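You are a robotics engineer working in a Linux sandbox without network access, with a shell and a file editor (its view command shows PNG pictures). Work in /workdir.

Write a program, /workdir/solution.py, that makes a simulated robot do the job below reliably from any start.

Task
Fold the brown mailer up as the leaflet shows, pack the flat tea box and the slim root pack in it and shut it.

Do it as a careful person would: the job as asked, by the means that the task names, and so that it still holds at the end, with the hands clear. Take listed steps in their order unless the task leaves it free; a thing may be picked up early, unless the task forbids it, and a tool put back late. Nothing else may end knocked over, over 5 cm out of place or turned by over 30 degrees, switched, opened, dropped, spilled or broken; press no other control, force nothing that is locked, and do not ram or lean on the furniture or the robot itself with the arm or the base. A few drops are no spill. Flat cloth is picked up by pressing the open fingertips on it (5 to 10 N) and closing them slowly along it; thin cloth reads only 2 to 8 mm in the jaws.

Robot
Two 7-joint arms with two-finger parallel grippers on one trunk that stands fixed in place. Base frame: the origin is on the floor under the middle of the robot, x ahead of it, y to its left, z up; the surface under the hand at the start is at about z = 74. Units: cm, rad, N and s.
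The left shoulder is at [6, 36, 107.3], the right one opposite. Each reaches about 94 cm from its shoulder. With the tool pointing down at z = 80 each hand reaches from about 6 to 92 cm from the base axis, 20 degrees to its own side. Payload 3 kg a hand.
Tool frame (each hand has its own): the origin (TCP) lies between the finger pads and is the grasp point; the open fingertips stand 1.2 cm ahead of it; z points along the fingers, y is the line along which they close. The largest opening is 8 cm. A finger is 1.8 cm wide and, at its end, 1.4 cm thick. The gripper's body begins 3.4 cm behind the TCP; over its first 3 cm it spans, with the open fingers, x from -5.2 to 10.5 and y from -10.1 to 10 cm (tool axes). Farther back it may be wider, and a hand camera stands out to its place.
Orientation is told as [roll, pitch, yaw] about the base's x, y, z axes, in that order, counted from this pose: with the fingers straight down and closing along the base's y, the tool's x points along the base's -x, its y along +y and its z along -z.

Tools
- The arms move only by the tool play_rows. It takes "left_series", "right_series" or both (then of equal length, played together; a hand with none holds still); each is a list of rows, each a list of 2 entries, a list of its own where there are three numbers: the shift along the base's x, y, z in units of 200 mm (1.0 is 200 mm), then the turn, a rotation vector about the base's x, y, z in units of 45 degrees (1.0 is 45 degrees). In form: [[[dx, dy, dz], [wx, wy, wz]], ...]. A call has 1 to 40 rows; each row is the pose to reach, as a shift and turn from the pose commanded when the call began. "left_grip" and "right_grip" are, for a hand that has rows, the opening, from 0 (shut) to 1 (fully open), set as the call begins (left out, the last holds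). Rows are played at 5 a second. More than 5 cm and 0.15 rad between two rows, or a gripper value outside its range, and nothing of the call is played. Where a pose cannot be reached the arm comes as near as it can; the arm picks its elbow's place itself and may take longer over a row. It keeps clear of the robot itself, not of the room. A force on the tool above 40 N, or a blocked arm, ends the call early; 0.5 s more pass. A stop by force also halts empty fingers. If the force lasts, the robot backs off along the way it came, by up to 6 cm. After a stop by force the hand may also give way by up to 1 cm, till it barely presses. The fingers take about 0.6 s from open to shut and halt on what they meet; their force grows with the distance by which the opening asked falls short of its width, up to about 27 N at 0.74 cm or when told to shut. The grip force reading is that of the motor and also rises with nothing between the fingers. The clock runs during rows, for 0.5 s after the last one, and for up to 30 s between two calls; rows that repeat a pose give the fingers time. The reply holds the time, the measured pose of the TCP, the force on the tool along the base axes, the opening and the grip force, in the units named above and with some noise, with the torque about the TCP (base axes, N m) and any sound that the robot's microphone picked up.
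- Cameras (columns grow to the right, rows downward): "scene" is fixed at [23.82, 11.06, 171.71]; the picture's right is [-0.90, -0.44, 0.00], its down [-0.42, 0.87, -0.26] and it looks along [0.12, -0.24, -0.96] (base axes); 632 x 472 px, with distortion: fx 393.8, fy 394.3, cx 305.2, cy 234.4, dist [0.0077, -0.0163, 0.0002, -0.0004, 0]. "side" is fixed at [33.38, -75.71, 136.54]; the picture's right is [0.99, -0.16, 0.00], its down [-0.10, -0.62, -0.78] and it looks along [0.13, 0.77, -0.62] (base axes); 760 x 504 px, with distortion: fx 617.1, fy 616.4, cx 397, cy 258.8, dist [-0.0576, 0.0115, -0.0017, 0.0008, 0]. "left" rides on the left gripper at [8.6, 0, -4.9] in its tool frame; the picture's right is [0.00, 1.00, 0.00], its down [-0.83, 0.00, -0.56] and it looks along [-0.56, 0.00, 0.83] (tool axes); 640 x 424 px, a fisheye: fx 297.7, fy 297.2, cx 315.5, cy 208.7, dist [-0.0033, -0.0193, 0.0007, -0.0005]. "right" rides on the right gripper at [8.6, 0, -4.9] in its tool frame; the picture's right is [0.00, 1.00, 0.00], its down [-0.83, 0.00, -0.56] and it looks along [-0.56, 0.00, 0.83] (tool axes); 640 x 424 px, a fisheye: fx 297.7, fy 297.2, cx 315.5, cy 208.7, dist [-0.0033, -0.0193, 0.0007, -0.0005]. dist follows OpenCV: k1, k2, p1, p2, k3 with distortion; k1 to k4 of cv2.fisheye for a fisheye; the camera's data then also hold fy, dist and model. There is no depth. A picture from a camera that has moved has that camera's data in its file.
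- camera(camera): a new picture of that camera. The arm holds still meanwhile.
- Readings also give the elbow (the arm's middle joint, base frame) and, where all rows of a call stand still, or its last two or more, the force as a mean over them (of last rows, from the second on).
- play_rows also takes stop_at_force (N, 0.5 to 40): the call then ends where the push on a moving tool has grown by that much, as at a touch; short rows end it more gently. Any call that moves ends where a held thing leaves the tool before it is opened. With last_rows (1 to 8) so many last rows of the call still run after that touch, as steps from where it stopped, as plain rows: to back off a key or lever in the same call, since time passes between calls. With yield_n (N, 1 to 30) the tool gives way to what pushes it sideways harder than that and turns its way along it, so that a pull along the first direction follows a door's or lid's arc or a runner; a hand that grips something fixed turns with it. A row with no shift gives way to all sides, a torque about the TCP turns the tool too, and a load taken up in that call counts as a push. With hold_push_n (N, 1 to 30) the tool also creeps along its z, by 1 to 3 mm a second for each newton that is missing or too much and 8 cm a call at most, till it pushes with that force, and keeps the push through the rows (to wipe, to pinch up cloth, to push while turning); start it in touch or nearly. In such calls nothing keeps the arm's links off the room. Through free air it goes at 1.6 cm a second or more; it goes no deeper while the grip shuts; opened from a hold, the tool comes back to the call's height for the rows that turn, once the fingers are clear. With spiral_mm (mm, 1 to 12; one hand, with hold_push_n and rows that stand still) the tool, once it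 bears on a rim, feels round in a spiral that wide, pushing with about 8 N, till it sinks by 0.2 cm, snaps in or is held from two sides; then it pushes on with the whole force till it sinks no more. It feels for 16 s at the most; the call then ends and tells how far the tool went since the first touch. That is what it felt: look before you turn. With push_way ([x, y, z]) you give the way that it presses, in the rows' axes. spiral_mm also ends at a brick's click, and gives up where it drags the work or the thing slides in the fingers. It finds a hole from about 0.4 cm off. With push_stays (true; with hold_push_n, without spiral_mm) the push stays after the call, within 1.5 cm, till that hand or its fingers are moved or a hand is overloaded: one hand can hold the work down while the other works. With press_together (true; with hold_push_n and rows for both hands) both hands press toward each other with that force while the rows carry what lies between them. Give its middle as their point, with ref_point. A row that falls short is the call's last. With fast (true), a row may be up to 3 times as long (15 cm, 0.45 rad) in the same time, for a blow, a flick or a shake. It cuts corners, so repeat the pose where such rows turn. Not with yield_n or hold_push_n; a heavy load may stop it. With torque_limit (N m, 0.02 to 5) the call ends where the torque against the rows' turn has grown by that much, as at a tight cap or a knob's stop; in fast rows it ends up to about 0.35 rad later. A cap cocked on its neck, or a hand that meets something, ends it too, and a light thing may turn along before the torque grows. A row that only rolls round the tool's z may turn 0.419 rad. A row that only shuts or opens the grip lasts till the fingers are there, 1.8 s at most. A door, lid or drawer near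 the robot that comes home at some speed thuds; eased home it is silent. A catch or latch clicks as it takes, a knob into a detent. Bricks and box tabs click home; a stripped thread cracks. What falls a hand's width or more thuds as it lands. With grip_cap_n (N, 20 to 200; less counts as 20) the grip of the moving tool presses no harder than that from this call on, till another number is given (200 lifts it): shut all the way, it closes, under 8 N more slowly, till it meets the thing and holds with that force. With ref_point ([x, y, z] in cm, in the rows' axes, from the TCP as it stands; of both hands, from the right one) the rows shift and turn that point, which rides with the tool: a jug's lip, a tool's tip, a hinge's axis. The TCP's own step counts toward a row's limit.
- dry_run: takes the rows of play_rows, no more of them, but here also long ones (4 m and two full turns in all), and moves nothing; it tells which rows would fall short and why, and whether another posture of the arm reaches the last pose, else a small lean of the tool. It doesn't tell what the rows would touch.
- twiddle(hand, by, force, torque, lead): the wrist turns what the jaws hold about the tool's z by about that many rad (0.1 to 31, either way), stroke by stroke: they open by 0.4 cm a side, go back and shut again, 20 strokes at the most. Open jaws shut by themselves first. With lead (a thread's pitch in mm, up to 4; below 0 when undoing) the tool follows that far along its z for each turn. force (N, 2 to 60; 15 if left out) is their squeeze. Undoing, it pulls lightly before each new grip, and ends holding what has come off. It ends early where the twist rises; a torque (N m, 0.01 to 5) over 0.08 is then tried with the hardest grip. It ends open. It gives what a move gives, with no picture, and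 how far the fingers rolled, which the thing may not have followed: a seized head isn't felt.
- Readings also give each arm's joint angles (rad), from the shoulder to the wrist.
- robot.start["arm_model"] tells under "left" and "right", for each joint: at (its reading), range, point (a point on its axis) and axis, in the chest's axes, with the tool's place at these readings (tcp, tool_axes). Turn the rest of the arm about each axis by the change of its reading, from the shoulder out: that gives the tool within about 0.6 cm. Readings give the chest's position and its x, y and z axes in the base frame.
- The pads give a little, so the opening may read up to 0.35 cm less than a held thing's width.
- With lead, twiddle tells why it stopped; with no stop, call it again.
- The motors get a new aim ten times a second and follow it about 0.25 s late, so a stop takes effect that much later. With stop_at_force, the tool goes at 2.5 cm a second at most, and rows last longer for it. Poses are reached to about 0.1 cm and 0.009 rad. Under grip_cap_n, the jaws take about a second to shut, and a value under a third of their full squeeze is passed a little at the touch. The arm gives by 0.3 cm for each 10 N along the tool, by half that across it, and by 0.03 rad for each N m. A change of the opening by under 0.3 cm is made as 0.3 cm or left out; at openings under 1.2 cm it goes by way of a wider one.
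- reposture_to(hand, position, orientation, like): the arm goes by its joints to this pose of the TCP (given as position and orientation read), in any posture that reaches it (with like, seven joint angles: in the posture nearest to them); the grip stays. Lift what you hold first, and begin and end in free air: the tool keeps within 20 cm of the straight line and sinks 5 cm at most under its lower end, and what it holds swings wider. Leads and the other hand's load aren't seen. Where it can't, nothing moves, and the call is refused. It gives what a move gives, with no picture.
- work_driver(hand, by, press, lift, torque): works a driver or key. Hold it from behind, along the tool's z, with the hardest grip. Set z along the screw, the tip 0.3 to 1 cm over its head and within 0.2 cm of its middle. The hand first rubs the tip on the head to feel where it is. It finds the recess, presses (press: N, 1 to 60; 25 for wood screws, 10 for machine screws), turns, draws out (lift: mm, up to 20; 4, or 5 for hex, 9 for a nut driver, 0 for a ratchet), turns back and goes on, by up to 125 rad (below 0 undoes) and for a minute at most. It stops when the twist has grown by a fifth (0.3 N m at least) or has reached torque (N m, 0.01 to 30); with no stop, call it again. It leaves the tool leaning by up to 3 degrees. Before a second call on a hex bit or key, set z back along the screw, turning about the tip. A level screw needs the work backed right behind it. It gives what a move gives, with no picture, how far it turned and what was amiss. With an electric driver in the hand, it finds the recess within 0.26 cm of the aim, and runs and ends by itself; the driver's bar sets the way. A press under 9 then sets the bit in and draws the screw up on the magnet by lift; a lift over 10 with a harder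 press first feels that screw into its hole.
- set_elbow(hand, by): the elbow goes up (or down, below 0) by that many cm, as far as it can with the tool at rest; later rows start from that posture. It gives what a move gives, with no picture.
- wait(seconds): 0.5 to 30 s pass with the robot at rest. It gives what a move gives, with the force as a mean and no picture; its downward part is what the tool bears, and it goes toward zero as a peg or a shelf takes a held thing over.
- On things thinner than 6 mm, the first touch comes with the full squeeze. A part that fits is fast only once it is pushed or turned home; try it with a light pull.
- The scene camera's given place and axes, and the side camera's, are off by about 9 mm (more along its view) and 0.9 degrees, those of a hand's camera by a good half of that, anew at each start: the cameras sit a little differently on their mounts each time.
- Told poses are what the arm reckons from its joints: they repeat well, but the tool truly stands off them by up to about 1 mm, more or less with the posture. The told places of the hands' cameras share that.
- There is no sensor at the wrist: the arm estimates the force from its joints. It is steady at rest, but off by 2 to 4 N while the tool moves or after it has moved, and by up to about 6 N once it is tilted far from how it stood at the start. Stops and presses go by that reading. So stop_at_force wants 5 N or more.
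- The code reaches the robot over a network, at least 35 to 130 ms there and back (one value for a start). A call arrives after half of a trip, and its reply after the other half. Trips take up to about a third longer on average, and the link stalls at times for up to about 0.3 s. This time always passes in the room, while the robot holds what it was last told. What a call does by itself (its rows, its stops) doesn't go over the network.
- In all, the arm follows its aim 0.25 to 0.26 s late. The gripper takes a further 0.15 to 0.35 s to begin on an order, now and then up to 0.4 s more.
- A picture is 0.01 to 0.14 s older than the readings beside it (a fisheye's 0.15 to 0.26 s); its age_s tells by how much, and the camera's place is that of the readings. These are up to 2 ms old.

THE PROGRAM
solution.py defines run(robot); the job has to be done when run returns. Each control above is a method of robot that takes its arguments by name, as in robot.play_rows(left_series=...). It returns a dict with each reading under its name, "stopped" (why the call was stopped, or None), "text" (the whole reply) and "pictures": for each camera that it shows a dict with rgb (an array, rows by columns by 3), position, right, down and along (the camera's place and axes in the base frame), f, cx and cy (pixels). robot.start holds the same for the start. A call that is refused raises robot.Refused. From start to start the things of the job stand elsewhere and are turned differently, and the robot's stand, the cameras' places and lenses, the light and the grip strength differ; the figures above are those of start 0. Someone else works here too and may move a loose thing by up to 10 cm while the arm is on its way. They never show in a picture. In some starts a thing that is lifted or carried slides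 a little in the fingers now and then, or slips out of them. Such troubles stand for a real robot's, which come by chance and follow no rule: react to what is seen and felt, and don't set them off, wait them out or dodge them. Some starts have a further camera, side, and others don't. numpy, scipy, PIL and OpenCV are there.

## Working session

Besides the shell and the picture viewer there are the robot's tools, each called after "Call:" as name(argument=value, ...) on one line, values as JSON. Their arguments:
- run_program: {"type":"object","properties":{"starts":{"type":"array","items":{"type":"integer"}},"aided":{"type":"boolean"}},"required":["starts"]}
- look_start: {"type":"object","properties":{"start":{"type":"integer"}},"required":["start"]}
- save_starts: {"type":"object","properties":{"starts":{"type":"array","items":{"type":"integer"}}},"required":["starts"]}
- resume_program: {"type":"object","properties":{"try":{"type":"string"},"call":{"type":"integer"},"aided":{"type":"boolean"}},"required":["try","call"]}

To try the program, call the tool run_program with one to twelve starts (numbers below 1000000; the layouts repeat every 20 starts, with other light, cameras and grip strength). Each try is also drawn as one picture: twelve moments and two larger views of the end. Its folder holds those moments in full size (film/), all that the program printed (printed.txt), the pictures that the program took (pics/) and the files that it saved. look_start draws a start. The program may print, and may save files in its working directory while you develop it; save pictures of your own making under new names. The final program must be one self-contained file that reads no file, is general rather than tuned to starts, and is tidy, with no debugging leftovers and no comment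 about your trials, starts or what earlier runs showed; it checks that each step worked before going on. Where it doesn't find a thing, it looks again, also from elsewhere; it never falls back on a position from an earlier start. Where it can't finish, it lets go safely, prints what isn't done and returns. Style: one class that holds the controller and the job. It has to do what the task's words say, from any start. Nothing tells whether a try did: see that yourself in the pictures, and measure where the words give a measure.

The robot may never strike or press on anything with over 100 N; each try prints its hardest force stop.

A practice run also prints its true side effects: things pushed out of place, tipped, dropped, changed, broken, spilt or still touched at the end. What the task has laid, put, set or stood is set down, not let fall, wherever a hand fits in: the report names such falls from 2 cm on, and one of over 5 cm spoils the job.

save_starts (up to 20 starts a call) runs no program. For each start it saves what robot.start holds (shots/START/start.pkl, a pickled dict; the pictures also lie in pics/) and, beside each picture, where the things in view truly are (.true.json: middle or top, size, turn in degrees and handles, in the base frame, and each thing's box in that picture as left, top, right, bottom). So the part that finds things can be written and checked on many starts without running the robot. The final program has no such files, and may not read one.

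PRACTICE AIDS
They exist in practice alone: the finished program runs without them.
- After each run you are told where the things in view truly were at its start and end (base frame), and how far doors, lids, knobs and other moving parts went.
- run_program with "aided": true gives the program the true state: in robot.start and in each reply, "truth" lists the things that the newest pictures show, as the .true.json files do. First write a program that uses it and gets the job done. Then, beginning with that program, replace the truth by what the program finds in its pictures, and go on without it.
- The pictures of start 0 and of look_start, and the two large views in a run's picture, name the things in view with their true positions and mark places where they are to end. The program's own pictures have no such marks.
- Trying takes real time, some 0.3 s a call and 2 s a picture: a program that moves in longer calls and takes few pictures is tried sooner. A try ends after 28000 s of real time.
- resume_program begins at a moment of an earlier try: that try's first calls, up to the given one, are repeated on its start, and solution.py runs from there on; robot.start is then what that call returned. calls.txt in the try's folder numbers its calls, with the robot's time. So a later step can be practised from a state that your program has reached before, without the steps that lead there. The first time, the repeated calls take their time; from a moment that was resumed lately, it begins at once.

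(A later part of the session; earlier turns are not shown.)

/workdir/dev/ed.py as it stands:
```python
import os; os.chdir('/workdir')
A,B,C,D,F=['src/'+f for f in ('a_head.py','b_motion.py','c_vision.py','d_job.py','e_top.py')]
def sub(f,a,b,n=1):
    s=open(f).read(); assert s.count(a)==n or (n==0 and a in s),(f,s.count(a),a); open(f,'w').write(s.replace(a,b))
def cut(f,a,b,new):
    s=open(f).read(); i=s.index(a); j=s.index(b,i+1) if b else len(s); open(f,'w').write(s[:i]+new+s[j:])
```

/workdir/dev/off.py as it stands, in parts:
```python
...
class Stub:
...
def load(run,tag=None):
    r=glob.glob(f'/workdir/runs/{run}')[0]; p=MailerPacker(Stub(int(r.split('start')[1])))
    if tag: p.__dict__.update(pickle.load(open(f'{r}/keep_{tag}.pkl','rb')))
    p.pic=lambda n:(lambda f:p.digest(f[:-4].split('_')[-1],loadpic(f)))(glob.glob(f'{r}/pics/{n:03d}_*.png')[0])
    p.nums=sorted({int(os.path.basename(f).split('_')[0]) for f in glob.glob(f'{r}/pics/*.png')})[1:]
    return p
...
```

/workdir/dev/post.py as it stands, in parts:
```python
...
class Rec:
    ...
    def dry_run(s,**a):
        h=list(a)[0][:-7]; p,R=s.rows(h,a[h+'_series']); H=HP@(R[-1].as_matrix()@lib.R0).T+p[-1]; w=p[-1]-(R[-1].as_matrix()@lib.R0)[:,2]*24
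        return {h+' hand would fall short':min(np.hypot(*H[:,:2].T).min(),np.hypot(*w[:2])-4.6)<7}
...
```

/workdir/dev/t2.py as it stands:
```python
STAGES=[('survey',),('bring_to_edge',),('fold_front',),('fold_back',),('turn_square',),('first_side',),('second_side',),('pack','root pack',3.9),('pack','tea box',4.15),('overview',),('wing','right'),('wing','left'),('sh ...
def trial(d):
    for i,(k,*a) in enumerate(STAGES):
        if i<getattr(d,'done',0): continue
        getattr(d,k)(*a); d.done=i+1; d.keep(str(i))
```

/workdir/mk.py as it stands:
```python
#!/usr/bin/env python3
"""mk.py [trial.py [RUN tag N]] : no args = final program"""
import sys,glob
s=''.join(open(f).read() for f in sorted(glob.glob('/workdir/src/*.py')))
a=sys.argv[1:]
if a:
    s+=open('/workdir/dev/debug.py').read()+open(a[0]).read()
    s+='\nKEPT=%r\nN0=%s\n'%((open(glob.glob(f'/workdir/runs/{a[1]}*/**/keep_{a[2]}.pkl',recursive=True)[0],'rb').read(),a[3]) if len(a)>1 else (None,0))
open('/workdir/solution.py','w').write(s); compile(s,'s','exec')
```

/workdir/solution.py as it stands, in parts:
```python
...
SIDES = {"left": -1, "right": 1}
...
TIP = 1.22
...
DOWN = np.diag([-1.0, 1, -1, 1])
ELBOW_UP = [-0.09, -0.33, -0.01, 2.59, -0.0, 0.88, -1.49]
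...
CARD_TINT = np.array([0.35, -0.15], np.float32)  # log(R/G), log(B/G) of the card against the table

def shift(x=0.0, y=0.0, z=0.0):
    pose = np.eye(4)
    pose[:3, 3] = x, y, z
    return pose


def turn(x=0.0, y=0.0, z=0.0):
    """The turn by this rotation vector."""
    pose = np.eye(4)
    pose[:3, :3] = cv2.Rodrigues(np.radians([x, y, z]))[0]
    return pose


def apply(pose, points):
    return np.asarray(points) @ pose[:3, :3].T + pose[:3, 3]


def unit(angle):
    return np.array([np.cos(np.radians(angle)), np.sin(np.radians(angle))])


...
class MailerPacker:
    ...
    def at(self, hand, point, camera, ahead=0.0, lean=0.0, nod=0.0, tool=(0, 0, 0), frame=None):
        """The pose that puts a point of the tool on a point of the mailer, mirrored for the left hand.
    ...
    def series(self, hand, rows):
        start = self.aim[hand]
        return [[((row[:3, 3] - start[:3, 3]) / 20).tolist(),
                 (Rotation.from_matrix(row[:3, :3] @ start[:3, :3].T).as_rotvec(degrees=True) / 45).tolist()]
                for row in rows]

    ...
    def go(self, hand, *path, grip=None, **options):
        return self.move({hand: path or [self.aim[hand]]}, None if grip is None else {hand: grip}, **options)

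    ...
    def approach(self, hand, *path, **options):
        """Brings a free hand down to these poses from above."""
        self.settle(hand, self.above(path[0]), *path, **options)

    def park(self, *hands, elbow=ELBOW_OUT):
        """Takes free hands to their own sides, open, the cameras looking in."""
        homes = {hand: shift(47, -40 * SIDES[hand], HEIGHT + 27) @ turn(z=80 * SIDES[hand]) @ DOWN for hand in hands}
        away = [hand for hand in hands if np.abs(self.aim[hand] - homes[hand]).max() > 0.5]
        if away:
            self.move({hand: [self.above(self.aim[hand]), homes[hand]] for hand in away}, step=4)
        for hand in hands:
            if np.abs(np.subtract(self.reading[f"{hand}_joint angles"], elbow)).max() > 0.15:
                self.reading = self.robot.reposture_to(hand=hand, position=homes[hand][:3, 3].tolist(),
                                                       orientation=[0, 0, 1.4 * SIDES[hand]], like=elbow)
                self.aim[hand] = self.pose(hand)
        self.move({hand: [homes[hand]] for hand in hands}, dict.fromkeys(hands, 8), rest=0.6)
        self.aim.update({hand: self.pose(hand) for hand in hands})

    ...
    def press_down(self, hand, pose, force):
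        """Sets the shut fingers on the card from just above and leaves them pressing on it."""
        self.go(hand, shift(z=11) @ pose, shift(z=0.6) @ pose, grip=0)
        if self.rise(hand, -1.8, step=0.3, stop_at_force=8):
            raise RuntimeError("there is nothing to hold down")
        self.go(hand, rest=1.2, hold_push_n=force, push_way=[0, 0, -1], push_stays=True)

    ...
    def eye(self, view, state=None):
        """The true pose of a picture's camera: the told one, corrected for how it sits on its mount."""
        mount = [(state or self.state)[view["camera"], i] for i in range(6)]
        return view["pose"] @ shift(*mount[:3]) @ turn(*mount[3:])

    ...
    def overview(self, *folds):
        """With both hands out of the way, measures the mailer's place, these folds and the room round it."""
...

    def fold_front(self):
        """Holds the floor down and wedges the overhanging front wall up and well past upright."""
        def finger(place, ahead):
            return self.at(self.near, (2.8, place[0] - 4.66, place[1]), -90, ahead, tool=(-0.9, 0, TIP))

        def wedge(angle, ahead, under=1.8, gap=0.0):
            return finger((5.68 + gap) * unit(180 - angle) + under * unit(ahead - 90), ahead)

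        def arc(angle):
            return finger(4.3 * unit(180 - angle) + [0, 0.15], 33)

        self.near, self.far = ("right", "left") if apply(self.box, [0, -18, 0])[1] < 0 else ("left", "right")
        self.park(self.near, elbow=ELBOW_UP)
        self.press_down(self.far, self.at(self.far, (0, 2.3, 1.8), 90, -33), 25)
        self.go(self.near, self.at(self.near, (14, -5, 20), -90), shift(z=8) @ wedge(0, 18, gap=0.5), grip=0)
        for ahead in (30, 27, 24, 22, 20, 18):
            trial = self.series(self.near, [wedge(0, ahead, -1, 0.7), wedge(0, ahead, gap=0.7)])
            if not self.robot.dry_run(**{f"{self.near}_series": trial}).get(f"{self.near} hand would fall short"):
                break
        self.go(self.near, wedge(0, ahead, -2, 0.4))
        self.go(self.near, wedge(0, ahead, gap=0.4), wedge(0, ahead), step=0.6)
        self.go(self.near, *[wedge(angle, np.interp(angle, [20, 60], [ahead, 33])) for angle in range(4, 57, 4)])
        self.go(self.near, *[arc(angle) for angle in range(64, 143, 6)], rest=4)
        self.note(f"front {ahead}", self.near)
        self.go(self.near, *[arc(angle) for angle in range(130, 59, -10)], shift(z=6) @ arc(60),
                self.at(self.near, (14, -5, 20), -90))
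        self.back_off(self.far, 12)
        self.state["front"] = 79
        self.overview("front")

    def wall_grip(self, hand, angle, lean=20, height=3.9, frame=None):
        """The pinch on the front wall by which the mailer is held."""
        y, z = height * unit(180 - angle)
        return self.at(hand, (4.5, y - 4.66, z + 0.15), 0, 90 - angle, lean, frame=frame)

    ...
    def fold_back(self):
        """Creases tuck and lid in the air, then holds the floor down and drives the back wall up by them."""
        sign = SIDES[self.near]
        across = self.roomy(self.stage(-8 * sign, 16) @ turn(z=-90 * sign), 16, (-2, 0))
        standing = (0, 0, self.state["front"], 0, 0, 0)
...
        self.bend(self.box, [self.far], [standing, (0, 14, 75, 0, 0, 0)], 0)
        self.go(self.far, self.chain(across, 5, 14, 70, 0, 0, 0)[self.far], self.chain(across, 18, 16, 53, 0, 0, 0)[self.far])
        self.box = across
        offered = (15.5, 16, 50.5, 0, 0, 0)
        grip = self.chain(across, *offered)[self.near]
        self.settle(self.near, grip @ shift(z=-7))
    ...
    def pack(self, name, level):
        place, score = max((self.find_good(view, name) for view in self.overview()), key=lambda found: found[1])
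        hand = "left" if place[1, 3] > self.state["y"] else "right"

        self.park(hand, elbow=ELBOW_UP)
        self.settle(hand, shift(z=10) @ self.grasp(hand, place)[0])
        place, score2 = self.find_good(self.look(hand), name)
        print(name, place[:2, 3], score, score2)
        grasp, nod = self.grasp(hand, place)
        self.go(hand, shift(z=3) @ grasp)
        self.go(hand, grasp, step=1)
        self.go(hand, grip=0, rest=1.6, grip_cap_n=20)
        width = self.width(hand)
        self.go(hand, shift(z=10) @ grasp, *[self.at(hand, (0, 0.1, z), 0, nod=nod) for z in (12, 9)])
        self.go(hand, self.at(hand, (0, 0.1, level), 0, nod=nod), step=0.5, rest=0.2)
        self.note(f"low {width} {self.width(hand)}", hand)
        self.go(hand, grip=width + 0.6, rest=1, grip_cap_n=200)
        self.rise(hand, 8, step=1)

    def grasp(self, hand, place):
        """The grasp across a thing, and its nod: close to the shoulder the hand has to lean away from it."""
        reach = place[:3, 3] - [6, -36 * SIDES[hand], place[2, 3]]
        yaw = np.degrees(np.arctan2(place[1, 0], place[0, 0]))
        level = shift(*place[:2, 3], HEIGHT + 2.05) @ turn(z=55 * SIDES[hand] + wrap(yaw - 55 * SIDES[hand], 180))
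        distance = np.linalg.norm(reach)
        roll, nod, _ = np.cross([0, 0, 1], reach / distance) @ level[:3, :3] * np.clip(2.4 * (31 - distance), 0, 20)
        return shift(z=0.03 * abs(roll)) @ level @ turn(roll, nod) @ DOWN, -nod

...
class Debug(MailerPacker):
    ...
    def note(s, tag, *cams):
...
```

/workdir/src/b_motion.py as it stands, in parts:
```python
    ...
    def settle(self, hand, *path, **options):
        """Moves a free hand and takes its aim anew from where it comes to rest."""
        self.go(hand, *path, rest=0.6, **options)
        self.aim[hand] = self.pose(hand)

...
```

View /workdir/start0/pics/000_side.png

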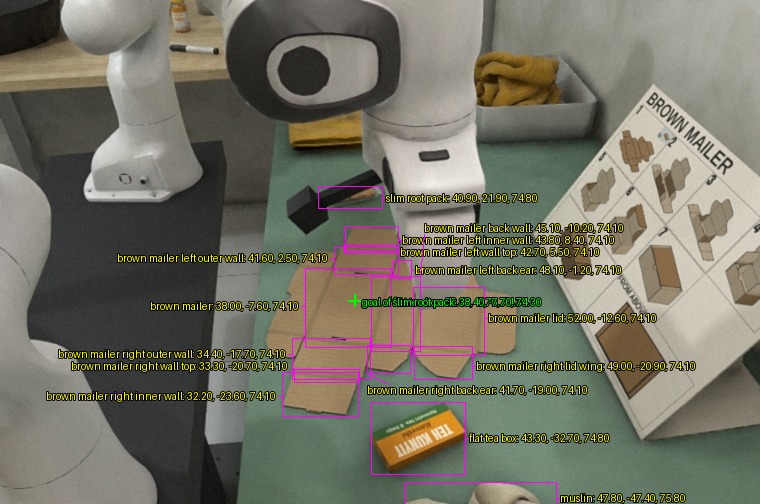

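```bash
cd /workdir && python3 - <<'E'
exec(open('/workdir/dev/ed.py').read())
cut(A,'ELBOW_UP','CARD_TINT','ELBOW_OUT = [-1.84, 1.16, 1.92, 2.5, -1.05, 1.44, -0.7]\n')
sub(B,', elbow=ELBOW_OUT',''); sub(B,', elbow)',', ELBOW_OUT)'); sub(B,'like=elbow','like=ELBOW_OUT')
cut(D,'    def fold_front(','    def wall_grip','''    def fold_front(self):
        """Holds the floor down and wedges the overhanging front wall up and well past upright."""
        self.near, self.far = ("right", "left") if apply(self.box, [0, -18, 0])[1] < 0 else ("left", "right")
        hand = self.far

        def finger(place, ahead):
            return self.at(hand, (4.6, place[0] - 4.66, place[1]), 0, ahead, tool=(0, 1.4, TIP))

        def wedge(angle, ahead, under=1.6, gap=0.0):
            return finger((5.68 + gap) * unit(180 - angle) + under * unit(ahead - 90), ahead)

        def arc(angle):
            return finger(4.3 * unit(180 - angle) + [0, 0.15], 33)

        self.press_down(self.near, self.at(self.near, (0, 2.3, 1.8), 90, -33), 25)
        self.approach(hand, shift(z=6) @ wedge(0, 18, gap=0.5), grip=0)
        for ahead in (30, 27, 24, 22, 20, 18):
            trial = self.series(hand, [wedge(0, ahead, -1, 0.7), wedge(0, ahead, gap=0.7)])
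            if not self.robot.dry_run(**{f"{hand}_series": trial}).get(f"{hand} hand would fall short"):
                break
        self.go(hand, wedge(0, ahead, -2, 0.4))
        self.go(hand, wedge(0, ahead, gap=0.4), wedge(0, ahead), step=0.6)
        self.go(hand, *[wedge(angle, np.interp(angle, [20, 60], [ahead, 33])) for angle in range(4, 57, 4)])
        self.note("wedged", hand)
        self.go(hand, *[arc(angle) for angle in range(64, 143, 6)], rest=4)
        self.note(f"front {ahead}", hand)
        self.go(hand, *[arc(angle) for angle in range(130, 59, -10)])
        self.state["front"] = 79
        self.overview("front")

''')
sub(D,'turn(z=-90 * sign)','turn(z=-83 * sign)')
sub(D,'        self.park(hand, elbow=ELBOW_UP)\n','')
sub(D,'np.clip(2.4 * (31 - distance), 0, 20)','np.clip(6 * (30 - distance), 0, 20)')
sub(D,'shift(z=0.03 * abs(roll)) @ level @ turn(roll, nod)','level @ turn(np.clip(roll, -3, 3), nod)')
sub(D,'55 * SIDES[hand]','85 * SIDES[hand]',2)
E
./mk.py dev/t2.py; python3 dev/post.py; grep -n "def fold_front\|def fold_back\|def pack" solution.py; python3 -c "
exec(open('dev/off.py').read()); p=MailerPacker(Stub(0))
for h in SIDES: print(p.at(h,(0,0,0),0,tool=(0,1.4,0),frame=np.eye(4))[:3,3])"
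```

```text
time 649.0 calls 240
fold_front:507 l lim x1 18:0.10/4
fold_front:512 l trunk x4 14:-1.34/25 0:-1.33/25 18:-1.11/25
fold_front:513 l trunk x4 14:-1.07/25 0:-1.03/25 18:-0.86/25
fold_front:514 l trunk x3 14:0.70/25 18:0.82/25 0:0.88/25
fold_front:516 gap x20 13:0.45/1 3:0.45/1 15:0.45/1
fold_front:518 gap x20 13:1.10/1 9:1.10/1 15:1.10/1
park@fold_front:520 l lim x6 16:-1.49/4 18:-0.00/4 14:0.01/4
park@fold_front:520 r lim x5 6:-0.00/4 9:-0.00/4 7:0.00/4
park@fold_front:520 r trunk x1 9:-1.01/10
fold_back:562 l lim x14 19:-0.00/2 5:0.03/2 10:0.04/2
fold_back:562 r lim x13 19:0.02/2 5:0.03/2 2:0.04/2
fold_back:569 gap x20 3:0.56/2 7:0.56/2 6:0.56/2
fold_back:572 gap x20 8:1.36/1 1:1.36/1 11:1.36/1
fold_ear:601 l lim x1 3:0.09/4
fold_ear:601 r lim x1 4:0.10/4
roll_wall:672 hands x20 4:0.04/0 11:0.04/0 19:0.04/0
roll_wall:675 hands x20 6:-0.21/0 15:-0.21/0 13:-0.21/0
roll_wall:677 hands x20 17:0.32/0 13:0.32/0 10:0.32/0
roll_wall:679 hands x20 10:0.32/0 17:0.32/0 13:0.32/0
pack:708 l lim x2 6:0.04/4 18:0.10/4
pack:712 l lim x1 6:0.05/4
pack:716 l lim x2 6:0.04/4 18:0.10/4
fold_front:507 r lim x1 9:-0.51/4
fold_front:512 r trunk x5 9:-3.51/9 7:-1.28/25 6:-1.28/25
fold_front:513 r trunk x5 9:-7.14/8 6:-1.02/25 7:-1.01/25
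fold_front:514 r trunk x3 9:-6.84/8 6:0.68/25 7:0.75/25
fold_front:516 r trunk x1 9:-7.29/8
fold_front:518 r trunk x1 9:-6.45/8
492:    def fold_front(self):
546:    def fold_back(self):
704:    def pack(self, name, level):
[-0.   1.4  0. ]
[0.  1.4 0. ]
```

```bash
cd /workdir && python3 - <<'E'
exec(open('/workdir/dev/ed.py').read())
sub(D,'(4.6, place[0] - 4.66, place[1]), 0, ahead, tool=(0, 1.4, TIP)','(-4.6, place[0] - 4.66, place[1]), 0, ahead, tool=(0, -1.4, TIP)')
sub(D,'        self.approach(hand, shift(z=6) @ wedge(0, 18, gap=0.5), grip=0)','        upright = self.at(hand, (-2, -10, 15), 0)\n        self.settle(hand, upright, shift(z=6) @ wedge(0, 18, gap=0.5), grip=0)')
sub(D,'range(130, 59, -10)])','range(130, 59, -10)], shift(z=4) @ arc(60), upright)')
sub(D,'(0, 2.3, 1.8), 90, -33','(0, 2.6, 1.8), 90, -35')
E
./mk.py dev/t2.py; python3 dev/post.py | grep -v "fold_back\|roll_wall\|pack:\|fold_ear"
```

```text
time 650.6 calls 240
fold_front:508 l trunk x1 18:0.86/35
fold_front:508 gap x11 1:-0.39/2 19:0.22/2 5:0.22/2
fold_front:513 l trunk x6 16:-0.47/25 14:-0.13/25 18:-0.02/35
fold_front:514 l trunk x5 16:-0.18/25 14:0.06/25 18:0.14/35
fold_front:515 l trunk x1 18:0.12/25
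fold_front:517 l trunk x1 18:0.03/25
fold_front:519 l trunk x1 18:-0.20/25
fold_front:519 gap x11 1:-0.02/2 19:0.22/2 5:0.22/2
park@fold_front:521 gap x10 1:0.30/2 19:0.53/2 5:0.53/2
park@fold_front:521 hands x18 9:-0.47/0 1:-0.44/0 10:-0.01/0
fold_front:513 r trunk x5 17:-0.87/25 7:-0.48/25 9:-0.08/25
fold_front:514 r trunk x5 17:-0.63/25 7:-0.29/25 9:0.09/25
fold_front:515 r trunk x2 6:0.30/25 17:0.97/25
fold_front:517 r trunk x1 6:0.27/25
fold_front:519 r trunk x1 6:0.05/25
```

```bash
cd /workdir && python3 - <<'E'
exec(open('/workdir/dev/ed.py').read())
sub(D,'upright = self.at(hand, (-2, -10, 15), 0)','upright = self.at(hand, (3, -10, 15), 0, 10)')
sub(D,'        self.state["front"] = 79\n','        self.state["front"] = 79\n        self.park(hand)\n')
sub(D,'np.interp(angle, [20, 60], [ahead, 33])','np.interp(angle, [20, 60], [ahead, 31])')
sub(D,'[0, 0.15], 33)','[0, 0.15], np.interp(angle, [60, 120], [31, 35]))')
E
./mk.py dev/t2.py; python3 dev/post.py | grep -v "fold_back\|roll_wall\|pack:\|fold_ear\|trunk"
```

```text
time 659.2 calls 243
fold_front:519 l lim x1 14:-2.20/4
park@fold_front:521 l lim x1 18:0.05/4
fold_front:519 r lim x1 7:-1.92/4
park@fold_front:521 r lim x2 6:0.06/4 9:0.07/4
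```

Call:
run_program(starts=[18,5,7], aided=true)

```text
start 18: the program ran to its end; ended at 122 s after 62 calls; force stops 0; side effects: none; picture: runs/049_start18/film.png
truly, at the start (base frame, cm): brown mailer middle [42.0, 3.2, 74.1], turned -107.0 degrees; flat tea box middle [43.3, -25.8, 74.8], turned 24.0 degrees; brown mailer inside top [42.4, 3.1, 74.3], turned -107.0 degrees; slim root pack middle [32.5, 27.4, 74.8], turned 57.0 degrees; brown mailer right lid wing middle [53.5, -9.6, 74.1], turned to 0.0 degrees (shut 90.0, open 0.0); brown mailer right back ear middle [46.2, -8.0, 74.1], turned to 0.0 degrees (shut 90.0, open 0.0); brown mailer right inner wall middle [36.9, -13.0, 74.1], turned to -0.0 degrees (shut 90.0, open 0.0); brown mailer right wall top middle [37.9, -10.0, 74.1], turned to -0.0 degrees (shut 90.0, open 0.0); brown mailer right outer wall middle [38.8, -7.0, 74.1], turned to -0.0 degrees (shut 90.0, open 0.0); muslin middle [48.7, -40.4, 75.8], its own corners [[57.9, -41.8, 74.5], [53.9, -35.1, 74.1], [40.8, -33.8, 74.1], [45.4, -50.1, 74.1]], 23% lying open; brown mailer lid middle [56.2, -1.2, 74.1], turned to -0.0 degrees (shut 90.0, open 0.0); brown mailer back wall middle [49.2, 1.0, 74.1], turned to -0.0 degrees (shut 90.0, open 0.0); brown mailer left inner wall middle [47.1, 19.4, 74.1], turned to -0.0 degrees (shut 90.0, open 0.0); brown mailer tuck flap middle [62.8, -3.3, 74.1], turned to -0.0 degrees (shut 90.0, open 0.0); brown mailer right front ear middle [32.2, -3.6, 74.1], turned to -0.0 degrees (shut 90.0, open 0.0); brown mailer left wall top middle [46.2, 16.5, 74.1], turned to -0.0 degrees (shut 90.0, open 0.0)
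truly, at the end (base frame, cm): brown mailer middle [31.6, 0.9, 74.2], turned -92.0 degrees; flat tea box middle [43.3, -25.8, 74.8], turned 24.0 degrees; brown mailer inside top [32.0, 0.8, 74.3], turned -92.0 degrees; slim root pack middle [32.5, 27.4, 74.8], turned 57.0 degrees; brown mailer front wall middle [24.2, 1.1, 74.1], turned to -0.0 degrees (shut 90.0, open 0.0); brown mailer right front ear middle [24.0, -8.4, 74.2], turned to 0.0 degrees (shut 90.0, open 0.0); brown mailer right outer wall middle [31.3, -9.8, 74.2], turned to 0.0 degrees (shut 90.0, open 0.0); brown mailer left front ear middle [24.6, 10.6, 74.1], turned to 0.0 degrees (shut 90.0, open 0.0); brown mailer right wall top middle [31.3, -13.0, 74.2], turned to 0.0 degrees (shut 90.0, open 0.0); brown mailer back wall middle [39.2, 0.6, 74.1], turned to -0.0 degrees (shut 90.0, open 0.0); brown mailer left outer wall middle [31.9, 11.6, 74.2], turned to 0.0 degrees (shut 90.0, open 0.0); brown mailer right back ear middle [38.7, -8.8, 74.2], turned to 0.0 degrees (shut 90.0, open 0.0); brown mailer right inner wall middle [31.2, -16.1, 74.2], turned to -0.0 degrees (shut 90.0, open 0.0); brown mailer left wall top middle [32.0, 14.7, 74.2], turned to 0.0 degrees (shut 90.0, open 0.0); brown mailer left back ear middle [39.3, 10.1, 74.2], turned to 0.0 degrees (shut 90.0, open 0.0); brown mailer left inner wall middle [32.1, 17.8, 74.2], turned to -0.0 degrees (shut 90.0, open 0.0)
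truly, parts that move: brown mailer right lid wing turns from 90 (shut) to 0 (open) degrees: 0 at the start, 0 to 0 on the way, 0 at the end; brown mailer right back ear turns from 90 (shut) to 0 (open) degrees: 0 at the start, 0 to 0 on the way, 0 at the end; brown mailer right inner wall turns from 90 (shut) to 0 (open) degrees: -0 at the start, -0 to -0 on the way, -0 at the end; brown mailer right wall top turns from 90 (shut) to 0 (open) degrees: -0 at the start, -0 to -0 on the way, 0 at the end; brown mailer right outer wall turns from 90 (shut) to 0 (open) degrees: -0 at the start, -0 to -0 on the way, 0 at the end; brown mailer lid turns from 90 (shut) to 0 (open) degrees: -0 at the start, -0 to -0 on the way, -0 at the end; brown mailer back wall turns from 90 (shut) to 0 (open) degrees: -0 at the start, -0 to -0 on the way, -0 at the end; brown mailer left inner wall turns from 90 (shut) to 0 (open) degrees: -0 at the start, -0 to -0 on the way, -0 at the end
KEEP 0 23 44.7
34 overview 0.000  e(-0.03,-0.06,-0.4)
off goal [ 0.01 -0.01  0.54]
KEEP 1 34 65.0
  >> 46 82.8 ["right hand out of reach, approached as far as the arm can: row 6 (row 6: the arm would meet the robot's body; short by 0.8 cm and 0.0 rad)"]
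48 wedged e(-0.03,-0.06,-0.4) Fl(-5,-6,25)
50 front 18 e(0.07,-0.05,-0.4) Fl(-5,-6,25)
59 overview 0.000 79 e(-0.05,-0.09,-0.4)
KEEP 2 59 112.8
line 858, in run
    try: trial(d)
         ~~~~~^^^
  File "solution.py", line 865, in trial
    getattr(d,k)(*a); d.done=i+1; d.keep(str(i))
    ~~~~~~~~~~~~^^^^
  File "solution.py", line 553, in fold_back
    self.take_hold(self.far, self.chain(self.box, *standing)[self.far], 4)
    ~~~~~~~~~~~~~~^^^^^^^^^^^^^^^^^^^^^^^^^^^^^^^^^^^^^^^^^^^^^^^^^^^^^^^^
  File "solution.py", line 532, in take_hold
    self.pinch(hand)
    ~~~~~~~~~~^^^^^^
  File "solution.py", line 217, in pinch
    self.check_pinch(hand)
    ~~~~~~~~~~~~~~~~^^^^^^
  File "solution.py", line 221, in check_pinch
    raise RuntimeError("the card is not between the fingers")
RuntimeError: the card is not between the fingers

start 5: the program ran to its end; ended at 230 s after 103 calls; force stops 1, the hardest at 41 N; side effects: parcel front is still touched; parcel right back ear is still touched; picture: runs/049_start5/film.png
truly, at the start (base frame, cm): brown mailer middle [53.1, -9.5, 74.1], turned -103.0 degrees; flat tea box middle [56.3, -37.3, 74.8], turned 169.0 degrees; brown mailer inside top [53.5, -9.6, 74.3], turned -103.0 degrees; slim root pack middle [55.3, 18.7, 74.8], turned -57.0 degrees; brown mailer left inner wall middle [56.9, 7.0, 74.1], turned to -0.0 degrees (shut 90.0, open 0.0); brown mailer left wall top middle [56.2, 4.0, 74.1], turned to -0.0 degrees (shut 90.0, open 0.0); brown mailer right inner wall middle [49.2, -26.1, 74.1], turned to -0.0 degrees (shut 90.0, open 0.0); brown mailer right wall top middle [49.9, -23.1, 74.1], turned to -0.0 degrees (shut 90.0, open 0.0); brown mailer right outer wall middle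 [50.7, -20.0, 74.1], turned to -0.0 degrees (shut 90.0, open 0.0); brown mailer left outer wall middle [55.5, 0.9, 74.1], turned to -0.0 degrees (shut 90.0, open 0.0); brown mailer right back ear middle [58.1, -20.4, 74.1], turned to 0.0 degrees (shut 90.0, open 0.0); brown mailer left front ear middle [48.1, 1.4, 74.1], turned to -0.0 degrees (shut 90.0, open 0.0); brown mailer left back ear middle [62.4, -1.9, 74.1], turned to 0.0 degrees (shut 90.0, open 0.0); brown mailer right front ear middle [43.8, -17.1, 74.1], turned to -0.0 degrees (shut 90.0, open 0.0); brown mailer right lid wing middle [65.5, -21.4, 74.1], turned to 0.0 degrees (shut 90.0, open 0.0); brown mailer left lid wing middle [69.5, -4.3, 74.1], turned to 0.0 degrees (shut 90.0, open 0.0)
truly, at the end (base frame, cm): brown mailer middle [47.8, 0.6, 74.4], turned -89.0 degrees; flat tea box middle [56.3, -37.3, 74.8], turned 169.0 degrees; brown mailer inside top [48.2, 0.7, 74.6], turned -89.0 degrees; slim root pack middle [44.4, 25.4, 74.8], turned -135.0 degrees; brown mailer right back ear middle [51.2, -8.2, 77.4], turned to 42.3 degrees (shut 90.0, open 0.0); brown mailer right outer wall middle [47.9, -10.1, 74.7], turned to -1.1 degrees (shut 90.0, open 0.0); brown mailer right wall top middle [48.0, -13.2, 74.8], turned to 0.3 degrees (shut 90.0, open 0.0); brown mailer front wall middle [43.1, 0.7, 77.3], turned to 88.3 degrees (shut 90.0, open 0.0); brown mailer left front ear middle [43.0, 10.2, 76.8], turned to 1.4 degrees (shut 90.0, open 0.0); brown mailer right inner wall middle [48.0, -16.3, 74.9], turned to 1.2 degrees (shut 90.0, open 0.0); brown mailer right front ear middle [45.2, -6.9, 77.5], turned to 87.3 degrees (shut 90.0, open 0.0); brown mailer right lid wing middle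 [56.9, -7.8, 81.4], turned to -0.7 degrees (shut 90.0, open 0.0); brown mailer left outer wall middle [47.6, 11.3, 74.2], turned to 2.0 degrees (shut 90.0, open 0.0); brown mailer back wall middle [52.4, 0.8, 77.3], turned to 90.1 degrees (shut 90.0, open 0.0); brown mailer left back ear middle [52.3, 10.3, 76.8], turned to -1.2 degrees (shut 90.0, open 0.0); brown mailer left wall top middle [47.6, 14.5, 74.2], turned to 0.2 degrees (shut 90.0, open 0.0)
truly, parts that move: brown mailer left inner wall turns from 90 (shut) to 0 (open) degrees: -0 at the start, -0 to -0 on the way, -0 at the end; brown mailer left wall top turns from 90 (shut) to 0 (open) degrees: -0 at the start, -0 to 0.2 on the way, 0.2 at the end; brown mailer right inner wall turns from 90 (shut) to 0 (open) degrees: -0 at the start, -0 to 1.2 on the way, 1.2 at the end; brown mailer right wall top turns from 90 (shut) to 0 (open) degrees: -0 at the start, -0 to 0.3 on the way, 0.3 at the end; brown mailer right outer wall turns from 90 (shut) to 0 (open) degrees: -0 at the start, -1.1 to 0.9 on the way, -1.1 at the end; brown mailer left outer wall turns from 90 (shut) to 0 (open) degrees: -0 at the start, -0 to 2 on the way, 2 at the end; brown mailer right back ear turns from 90 (shut) to 0 (open) degrees: 0 at the start, -12.2 to 42.9 on the way, 42.3 at the end; brown mailer left front ear turns from 90 (shut) to 0 (open) degrees: -0 at the start, -9.6 to 1.4 on the way, 1.4 at the end
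KEEP 0 23 45.0
34 overview 0.000  e(0.04,-0.08,0.2)
off goal [ 0.19 -0.02  0.46]
KEEP 1 34 63.6
43 wedged e(0.04,0.02,0.2) f53 Fr(3,-2,24)
45 front 30 e(0.03,0.12,0.2) f139 Lfe-10 Rfe-10 Fl(-3,-4,6) Fr(3,-2,24)
54 overview 0.000 80 e(0.01,-0.09,-0.2) f80 Lfe-1 Rfe-1
KEEP 2 54 108.5
62 offer e(-0.02,-0.15,-0.1) tilt16 f51
67 creased e(-0.08,-0.94,-0.1) tilt35 f88 b-6 l-95 t127
76 driven e(-0.11,0.06,-0.1) f79 b141 l-111 t46 Lbe-12 Rbe-12 Fl(6,-7,29) Fr(-1,6,7)
88 overview 0.000 81 73 -70 72 e(0.06,-0.02,-0.2) b75 l-72 t70 Lbe-1 Rbe-1
KEEP 3 88 196.2
94 square e(0.06,0.04,-0.1) f88 b71 Lfe1
96 fit e(-0.01,-0.04,-0.3)
KEEP 4 96 210.8
99 ear e(-0.01,-0.14,-0.3) Rfe154
101 rest e(-0.11,-0.04,-0.3) Rfe87
  >> 103 229.7 ['stopped in row 16 (right hand): the force on the tool passed its limit at 41 N (the readings are from after the stop); the commanded pose is now the m']
 end)
    ~~~~~~~~~~~~~^^^^^^^^^^^^^^^^
  File "solution.py", line 604, in fold_ear
    self.go(hand, finger(0, 3, 1.6), finger(0, 0, 1.6), *map(finger, (0, 15, 30, 45, *range(60, 141, 10))), step=2, rest=3)
    ~~~~~~~^^^^^^^^^^^^^^^^^^^^^^^^^^^^^^^^^^^^^^^^^^^^^^^^^^^^^^^^^^^^^^^^^^^^^^^^^^^^^^^^^^^^^^^^^^^^^^^^^^^^^^^^^^^^^^^^
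  File "solution.py", line 179, in go
    return self.move({hand: path or [self.aim[hand]]}, None if grip is None else {hand: grip}, **options)
           ~~~~~~~~~^^^^^^^^^^^^^^^^^^^^^^^^^^^^^^^^^^^^^^^^^^^^^^^^^^^^^^^^^^^^^^^^^^^^^^^^^^^^^^^^^^^^^
  File "solution.py", line 174, in move
    raise RuntimeError("an arm was held up")
RuntimeError: an arm was held up

start 7: the program ran to its end; ended at 121 s after 61 calls; force stops 0; side effects: none; picture: runs/049_start7/film.png
truly, at the start (base frame, cm): brown mailer middle [38.2, 4.0, 74.1], turned -115.0 degrees; flat tea box middle [38.8, -24.9, 74.8], turned -175.0 degrees; brown mailer inside top [38.6, 3.9, 74.3], turned -115.0 degrees; slim root pack middle [42.1, 33.3, 74.8], turned -136.0 degrees; brown mailer right lid wing middle [48.0, -10.2, 74.1], turned to 0.0 degrees (shut 90.0, open 0.0); brown mailer tuck flap middle [58.0, -5.2, 74.1], turned to -0.0 degrees (shut 90.0, open 0.0); brown mailer left inner wall middle [45.4, 19.4, 74.1], turned to -0.0 degrees (shut 90.0, open 0.0); brown mailer lid middle [51.7, -2.2, 74.1], turned to -0.0 degrees (shut 90.0, open 0.0); brown mailer right back ear middle [40.9, -7.7, 74.1], turned to 0.0 degrees (shut 90.0, open 0.0); brown mailer left wall top middle [44.1, 16.6, 74.1], turned to -0.0 degrees (shut 90.0, open 0.0); brown mailer back wall middle [45.0, 0.9, 74.1], turned to -0.0 degrees (shut 90.0, open 0.0); brown mailer left outer wall middle [42.7, 13.7, 74.1], turned to -0.0 degrees (shut 90.0, open 0.0); muslin middle [50.9, -36.2, 75.8], its own corners [[60.2, -37.4, 74.5], [56.0, -30.7, 74.1], [42.9, -29.8, 74.1], [47.9, -46.0, 74.1]], 23% lying open; brown mailer left back ear middle [48.9, 9.5, 74.1], turned to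 0.0 degrees (shut 90.0, open 0.0); leaflet middle [74.1, 3.6, 87.3], turned -96.0 degrees; brown mailer right outer wall middle [33.7, -5.7, 74.1], turned to -0.0 degrees (shut 90.0, open 0.0)
truly, at the end (base frame, cm): brown mailer middle [33.2, 3.5, 74.2], turned -91.0 degrees; flat tea box middle [38.8, -24.9, 74.8], turned -175.0 degrees; brown mailer inside top [33.6, 3.5, 74.3], turned -91.0 degrees; slim root pack middle [42.1, 33.3, 74.8], turned -136.0 degrees; brown mailer front wall middle [25.7, 3.6, 74.2], turned to -0.0 degrees (shut 90.0, open 0.0); brown mailer right front ear middle [25.7, -5.9, 74.2], turned to 0.0 degrees (shut 90.0, open 0.0); brown mailer right outer wall middle [33.1, -7.2, 74.2], turned to 0.0 degrees (shut 90.0, open 0.0); brown mailer left front ear middle [25.9, 13.1, 74.2], turned to 0.0 degrees (shut 90.0, open 0.0); brown mailer right wall top middle [33.0, -10.3, 74.2], turned to -0.0 degrees (shut 90.0, open 0.0); brown mailer back wall middle [40.7, 3.5, 74.2], turned to -0.0 degrees (shut 90.0, open 0.0); brown mailer left outer wall middle [33.3, 14.2, 74.2], turned to 0.1 degrees (shut 90.0, open 0.0); brown mailer right back ear middle [40.4, -6.0, 74.2], turned to 0.0 degrees (shut 90.0, open 0.0); brown mailer right inner wall middle [33.0, -13.4, 74.2], turned to -0.0 degrees (shut 90.0, open 0.0); brown mailer left wall top middle [33.3, 17.4, 74.2], turned to 0.0 degrees (shut 90.0, open 0.0); brown mailer left back ear middle [40.6, 13.0, 74.2], turned to 0.0 degrees (shut 90.0, open 0.0); brown mailer left inner wall middle [33.4, 20.5, 74.2], turned to -0.0 degrees (shut 90.0, open 0.0)
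truly, parts that move: brown mailer right lid wing turns from 90 (shut) to 0 (open) degrees: 0 at the start, 0 to 0 on the way, 0 at the end; brown mailer tuck flap turns from 90 (shut) to 0 (open) degrees: -0 at the start, -0 to -0 on the way, -0 at the end; brown mailer left inner wall turns from 90 (shut) to 0 (open) degrees: -0 at the start, -0 to -0 on the way, -0 at the end; brown mailer lid turns from 90 (shut) to 0 (open) degrees: -0 at the start, -0 to -0 on the way, 0 at the end; brown mailer right back ear turns from 90 (shut) to 0 (open) degrees: 0 at the start, 0 to 0 on the way, 0 at the end; brown mailer left wall top turns from 90 (shut) to 0 (open) degrees: -0 at the start, -0 to -0 on the way, 0 at the end; brown mailer back wall turns from 90 (shut) to 0 (open) degrees: -0 at the start, -0 to -0 on the way, -0 at the end; brown mailer left outer wall turns from 90 (shut) to 0 (open) degrees: -0 at the start, -0 to 0.1 on the way, 0.1 at the end
KEEP 0 23 45.2
34 overview 0.000  e(-0.04,-0.07,-0.4)
off goal [ 0.4  -0.02  0.39]
KEEP 1 34 65.0
  >> 46 83.5 ["right hand out of reach, approached as far as the arm can: row 6 (row 6: the arm would meet the robot's body; short by 0.8 cm and 0.0 rad)"]
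48 wedged e(0.06,0.03,-0.4) Fl(-5,-3,25)
50 front 18 e(0.06,0.03,-0.4) Fl(-5,-3,24)
58 overview 0.000 80 e(0.05,0.00,-0.3)
KEEP 2 58 111.2
line 858, in run
    try: trial(d)
         ~~~~~^^^
  File "solution.py", line 865, in trial
    getattr(d,k)(*a); d.done=i+1; d.keep(str(i))
    ~~~~~~~~~~~~^^^^
  File "solution.py", line 553, in fold_back
    self.take_hold(self.far, self.chain(self.box, *standing)[self.far], 4)
    ~~~~~~~~~~~~~~^^^^^^^^^^^^^^^^^^^^^^^^^^^^^^^^^^^^^^^^^^^^^^^^^^^^^^^^
  File "solution.py", line 532, in take_hold
    self.pinch(hand)
    ~~~~~~~~~~^^^^^^
  File "solution.py", line 217, in pinch
    self.check_pinch(hand)
    ~~~~~~~~~~~~~~~~^^^^^^
  File "solution.py", line 221, in check_pinch
    raise RuntimeError("the card is not between the fingers")
RuntimeError: the card is not between the fingers
```

```bash
cd /workdir && ls runs/049_start5/film runs/049_start5/pics | grep -v json | tr '\n' ' '; python3 - <<'E'
import pickle,numpy as np
for r in ('049_start18','049_start5'):
  L=pickle.load(open(f'runs/{r}/log.pkl','rb'))
  for l in L:
    if (r[-1]=='8' and 38<=l['n']<=49) or l['n']>=102: print(l['n'],l['right_position'],l['right_orientation'],l['right_contact_force'],l['left_contact_force'],l['right_ft_torque'])
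E
```

```text
runs/049_start5/film: 00_0s.png 01_14s.png 02_34s.png 03_57s.png 04_69s.png 05_92s.png 06_116s.png 07_142s.png 08_168s.png 09_190s.png 10_211s.png 11_230s.png  runs/049_start5/pics: 000_left.png 000_right.png 000_scene.png 000_side.png 007_scene.png 008_left.png 009_right.png 012_left.png 014_left.png 017_left.png 022_right.png 024_right.png 027_right.png 041_scene.png 042_left.png 043_right.png 055_left.png 058_left.png 067_scene.png 068_left.png 069_right.png 078_scene.png 079_right.png 085_scene.png 096_scene.png 108_scene.png 109_left.png 110_right.png 116_scene.png 117_right.png 118_scene.png 119_right.png 122_right.png 125_right.png 38 [19.77, 5.77, 79.24] [-0.316, 0.0, 1.548] [-1.4, -1.4, 0.2] [-6.0, 5.8, 25.5] [0.2, -0.27, -0.13]
45 [18.66, 5.79, 76.6] [-0.318, 0.0, 1.538] [-0.9, 1.1, 2.0] [-6.0, 5.1, 25.3] [0.07, -0.01, -0.19]
46 [19.51, 5.86, 74.01] [-0.316, 0.0, 1.539] [-1.0, 1.1, 2.6] [-5.7, 5.8, 25.5] [-0.08, -0.09, -0.02]
47 [22.26, 5.73, 78.47] [-0.519, 0.0, 1.539] [-2.4, 0.6, 2.1] [-5.7, 5.1, 24.7] [0.08, -0.08, -0.23]
49 [27.94, 5.57, 77.79] [-0.609, -0.004, 1.541] [-0.4, 0.3, 1.3] [-5.5, 5.2, 25.5] [0.0, 0.08, -0.05]
102 [55.36, -15.97, 85.72] [-0.002, -0.487, 1.518] [0.5, 0.3, 1.7] [-0.6, 1.0, 1.2] [-0.19, 0.07, -0.03]
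103 [50.55, -11.02, 77.36] [-0.011, -0.126, 1.459] [0.4, -5.4, 1.8] [-1.2, 4.8, -0.1] [0.21, 0.07, -0.19]
```

View /workdir/runs/049_start5/film.png

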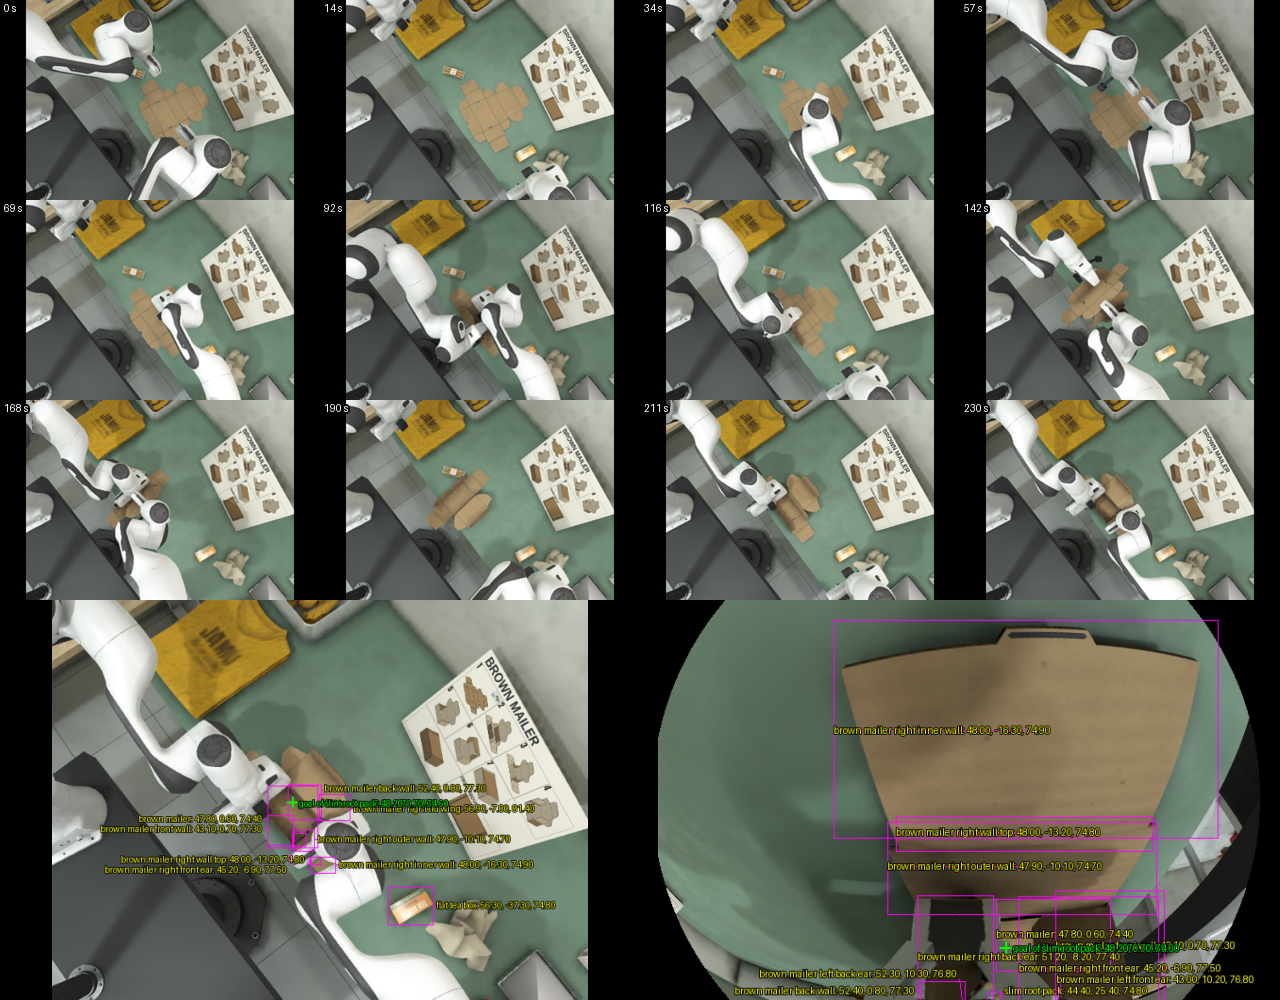

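```bash
cd /workdir && grep -n "def ear" -A16 dev/ops.py | cut -c1-230; sed -n 40,70p dev/model.py | cut -c1-200; grep -h -i "ear\|'be\|^[0-9-]* \[" runs/044*/printed.txt | head -8 | cut -c1-250
```

```text
7:    def ear(s,e,w,side=1,z=2.0):
8-        lean=np.interp(e,[35,60,90],[28,15,5]); d=s.d; R=d.O(0 if side>0 else 180,0,side*lean); c,n=cs(e)
9-        r=np.interp(e,[0,45,90,140],[3.2,2.7,2.8,3.3]); k=.15+1.4*abs(c)
10-        y=4.66+(.05 if w<0 else .4)
11-        return d.W(side*(7.48+r*c+k*n),w*(y-r*n+k*c),z)-1.22*R[:,2]+.9*R[:,0],R
12-    def inner(s,x,z,lam,g,side=1):
13-        d=s.d; R=d.O(-90,0,side*lam); c,n=cs(lam); k=g/2+1.4
14-        return d.W(side*(x+k*c),0,z-k*n)-1.22*R[:,2],R
15-    def outer(s,x,z,lam,g,side=1):
16-        d=s.d; R=d.O(-90,0,side*lam); c,n=cs(lam); k=-g/2
17-        return d.W(side*(x+k*c),0,z-k*n)-1.22*R[:,2],R
18-    def rolled(s,pose,a,side,piv):
19-        d=s.d; c=d.W(-side*piv,0,0); Q=d.M@ry(-side*a)@d.M.T
20-        return c+Q@(pose[0]-c),Q@pose[1]
21-    def pin(s,o,p,i,side=1,at=3.9):
22-        d=s.d; e=lambda a:V(side*cs(a)[0],0,cs(a)[1])
23-        return d.W(*(V(side*7.84,0,.15)+5.69*e(o)+.69*e(o+p)+at*e(o+p+i))),d.O(-90,0,side*(90-o-p-i))
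--
61:    def ears(s,side,rep):
62-        d=s.d; h='right' if side>0 else 'left'
63-        for w in (-1,1):
64-            ear=lambda e:s.ear(e,w,side)
65-            p,R=ear(0); p=p+d.M@V(0,w*1.6,0); q=p+d.M@V(3*side,0,0)
66-            d.path({h:[(q+V(0,0,9),R),(q,R),(p,R)]+[ear(e) for e in range(0,61,15)]},{h:0},v=2)
67-            d.path({h:[ear(e) for e in range(70,141,10)]},hold=2); d.r.wait(seconds=4); rep('e140')
68-            d.path({h:[ear(e) for e in (120,105,90,70)]+[(ear(70)[0]+d.M@V(3*side,0,0),R)]},hold=2); rep('rest')
69-    def lidframe(s,pose,gam):
70-        d=s.d; Q=d.M@rx(gam)@d.M.T
71-        return d.W(0,4.7,5.83)+Q@(pose[0]-d.o),Q@pose[1]
72-    def wing(s,side,rep,top=155):
73-        d=s.d; h='right' if side>0 else 'left'
74-        def P(w,gam,tx=0,at=3.7,off=(0,0)):
75-            c,n=cs(w); return s.lidframe((d.W(side*(6.7+at*c+off[0]),5.2,at*n+off[1]),d.O(-90,0,side*(90-w))@ry(-tx)),gam)
76-        def U(w,lam,g,at=3.0,gam=-39,tx=20):
77-            c,n=cs(w); R=d.O(-90,0,side*lam)@ry(-tx)
def sdf(b,q):
    d=np.abs(q-b.mean(1))-(b[:,1]-b[:,0])/2
    return np.linalg.norm(np.maximum(d,0),axis=1)+np.minimum(d.max(1),0)
def bpts(b,step=1.0):
    ax=[np.linspace(lo,hi,int((hi-lo)/step)+2) for lo,hi in b]; G=np.stack(np.meshgrid(*ax,indexing='ij'),-1)
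    m=np.ones(G.shape[:3],bool); m[1:-1,1:-1,1:-1]=False; return G[m]
def check(tag,a,hands,T=None,lim=0.4,ignore=()):
    """hands: name->(p,R,g) in the box frame"""
    S={k:samples(p) for k,p in panels(a).items()}
    if T is not None: S={k:T(v) for k,v in S.items()}
    out=[]
    for h,(p,R,g) in hands.items():
        B=boxes(g); low=min(((bpts(b,50)@R.T+p)[:,2].min(),k) for k,b in B.items())
        out.append(f'{h}:low {low[0]:.1f}{low[1]}')
        for n,s in S.items():
            q=(s-p)@R; d=min((sdf(b,q).min()-.15,k) for k,b in B.items() if not (h+n in ignore and k[:3]=='tip'))
            if d[0]<lim: out.append(f'{h}.{d[1]}~{n} {d[0]:.1f}')
    if len(hands)==2:
        (p,R,g),(p2,R2,g2)=hands.values()
        d=min((sdf(b2,(bpts(b)@R.T+p-p2)@R2).min(),k,k2) for k,b in boxes(g).items() for k2,b2 in boxes(g2).items())
        out.append(f'| gap {d[0]:.1f} {d[1]}/{d[2]}')
    print(tag,' '.join(out))
def O(cam,tx=0,ty=0): return rx(tx)@ry(ty)@rz(cam+180)@R0
   >> 344.4 ['the left forearm leant on something, up to 8 N']
   >> 354.6 ['heard: click']
```

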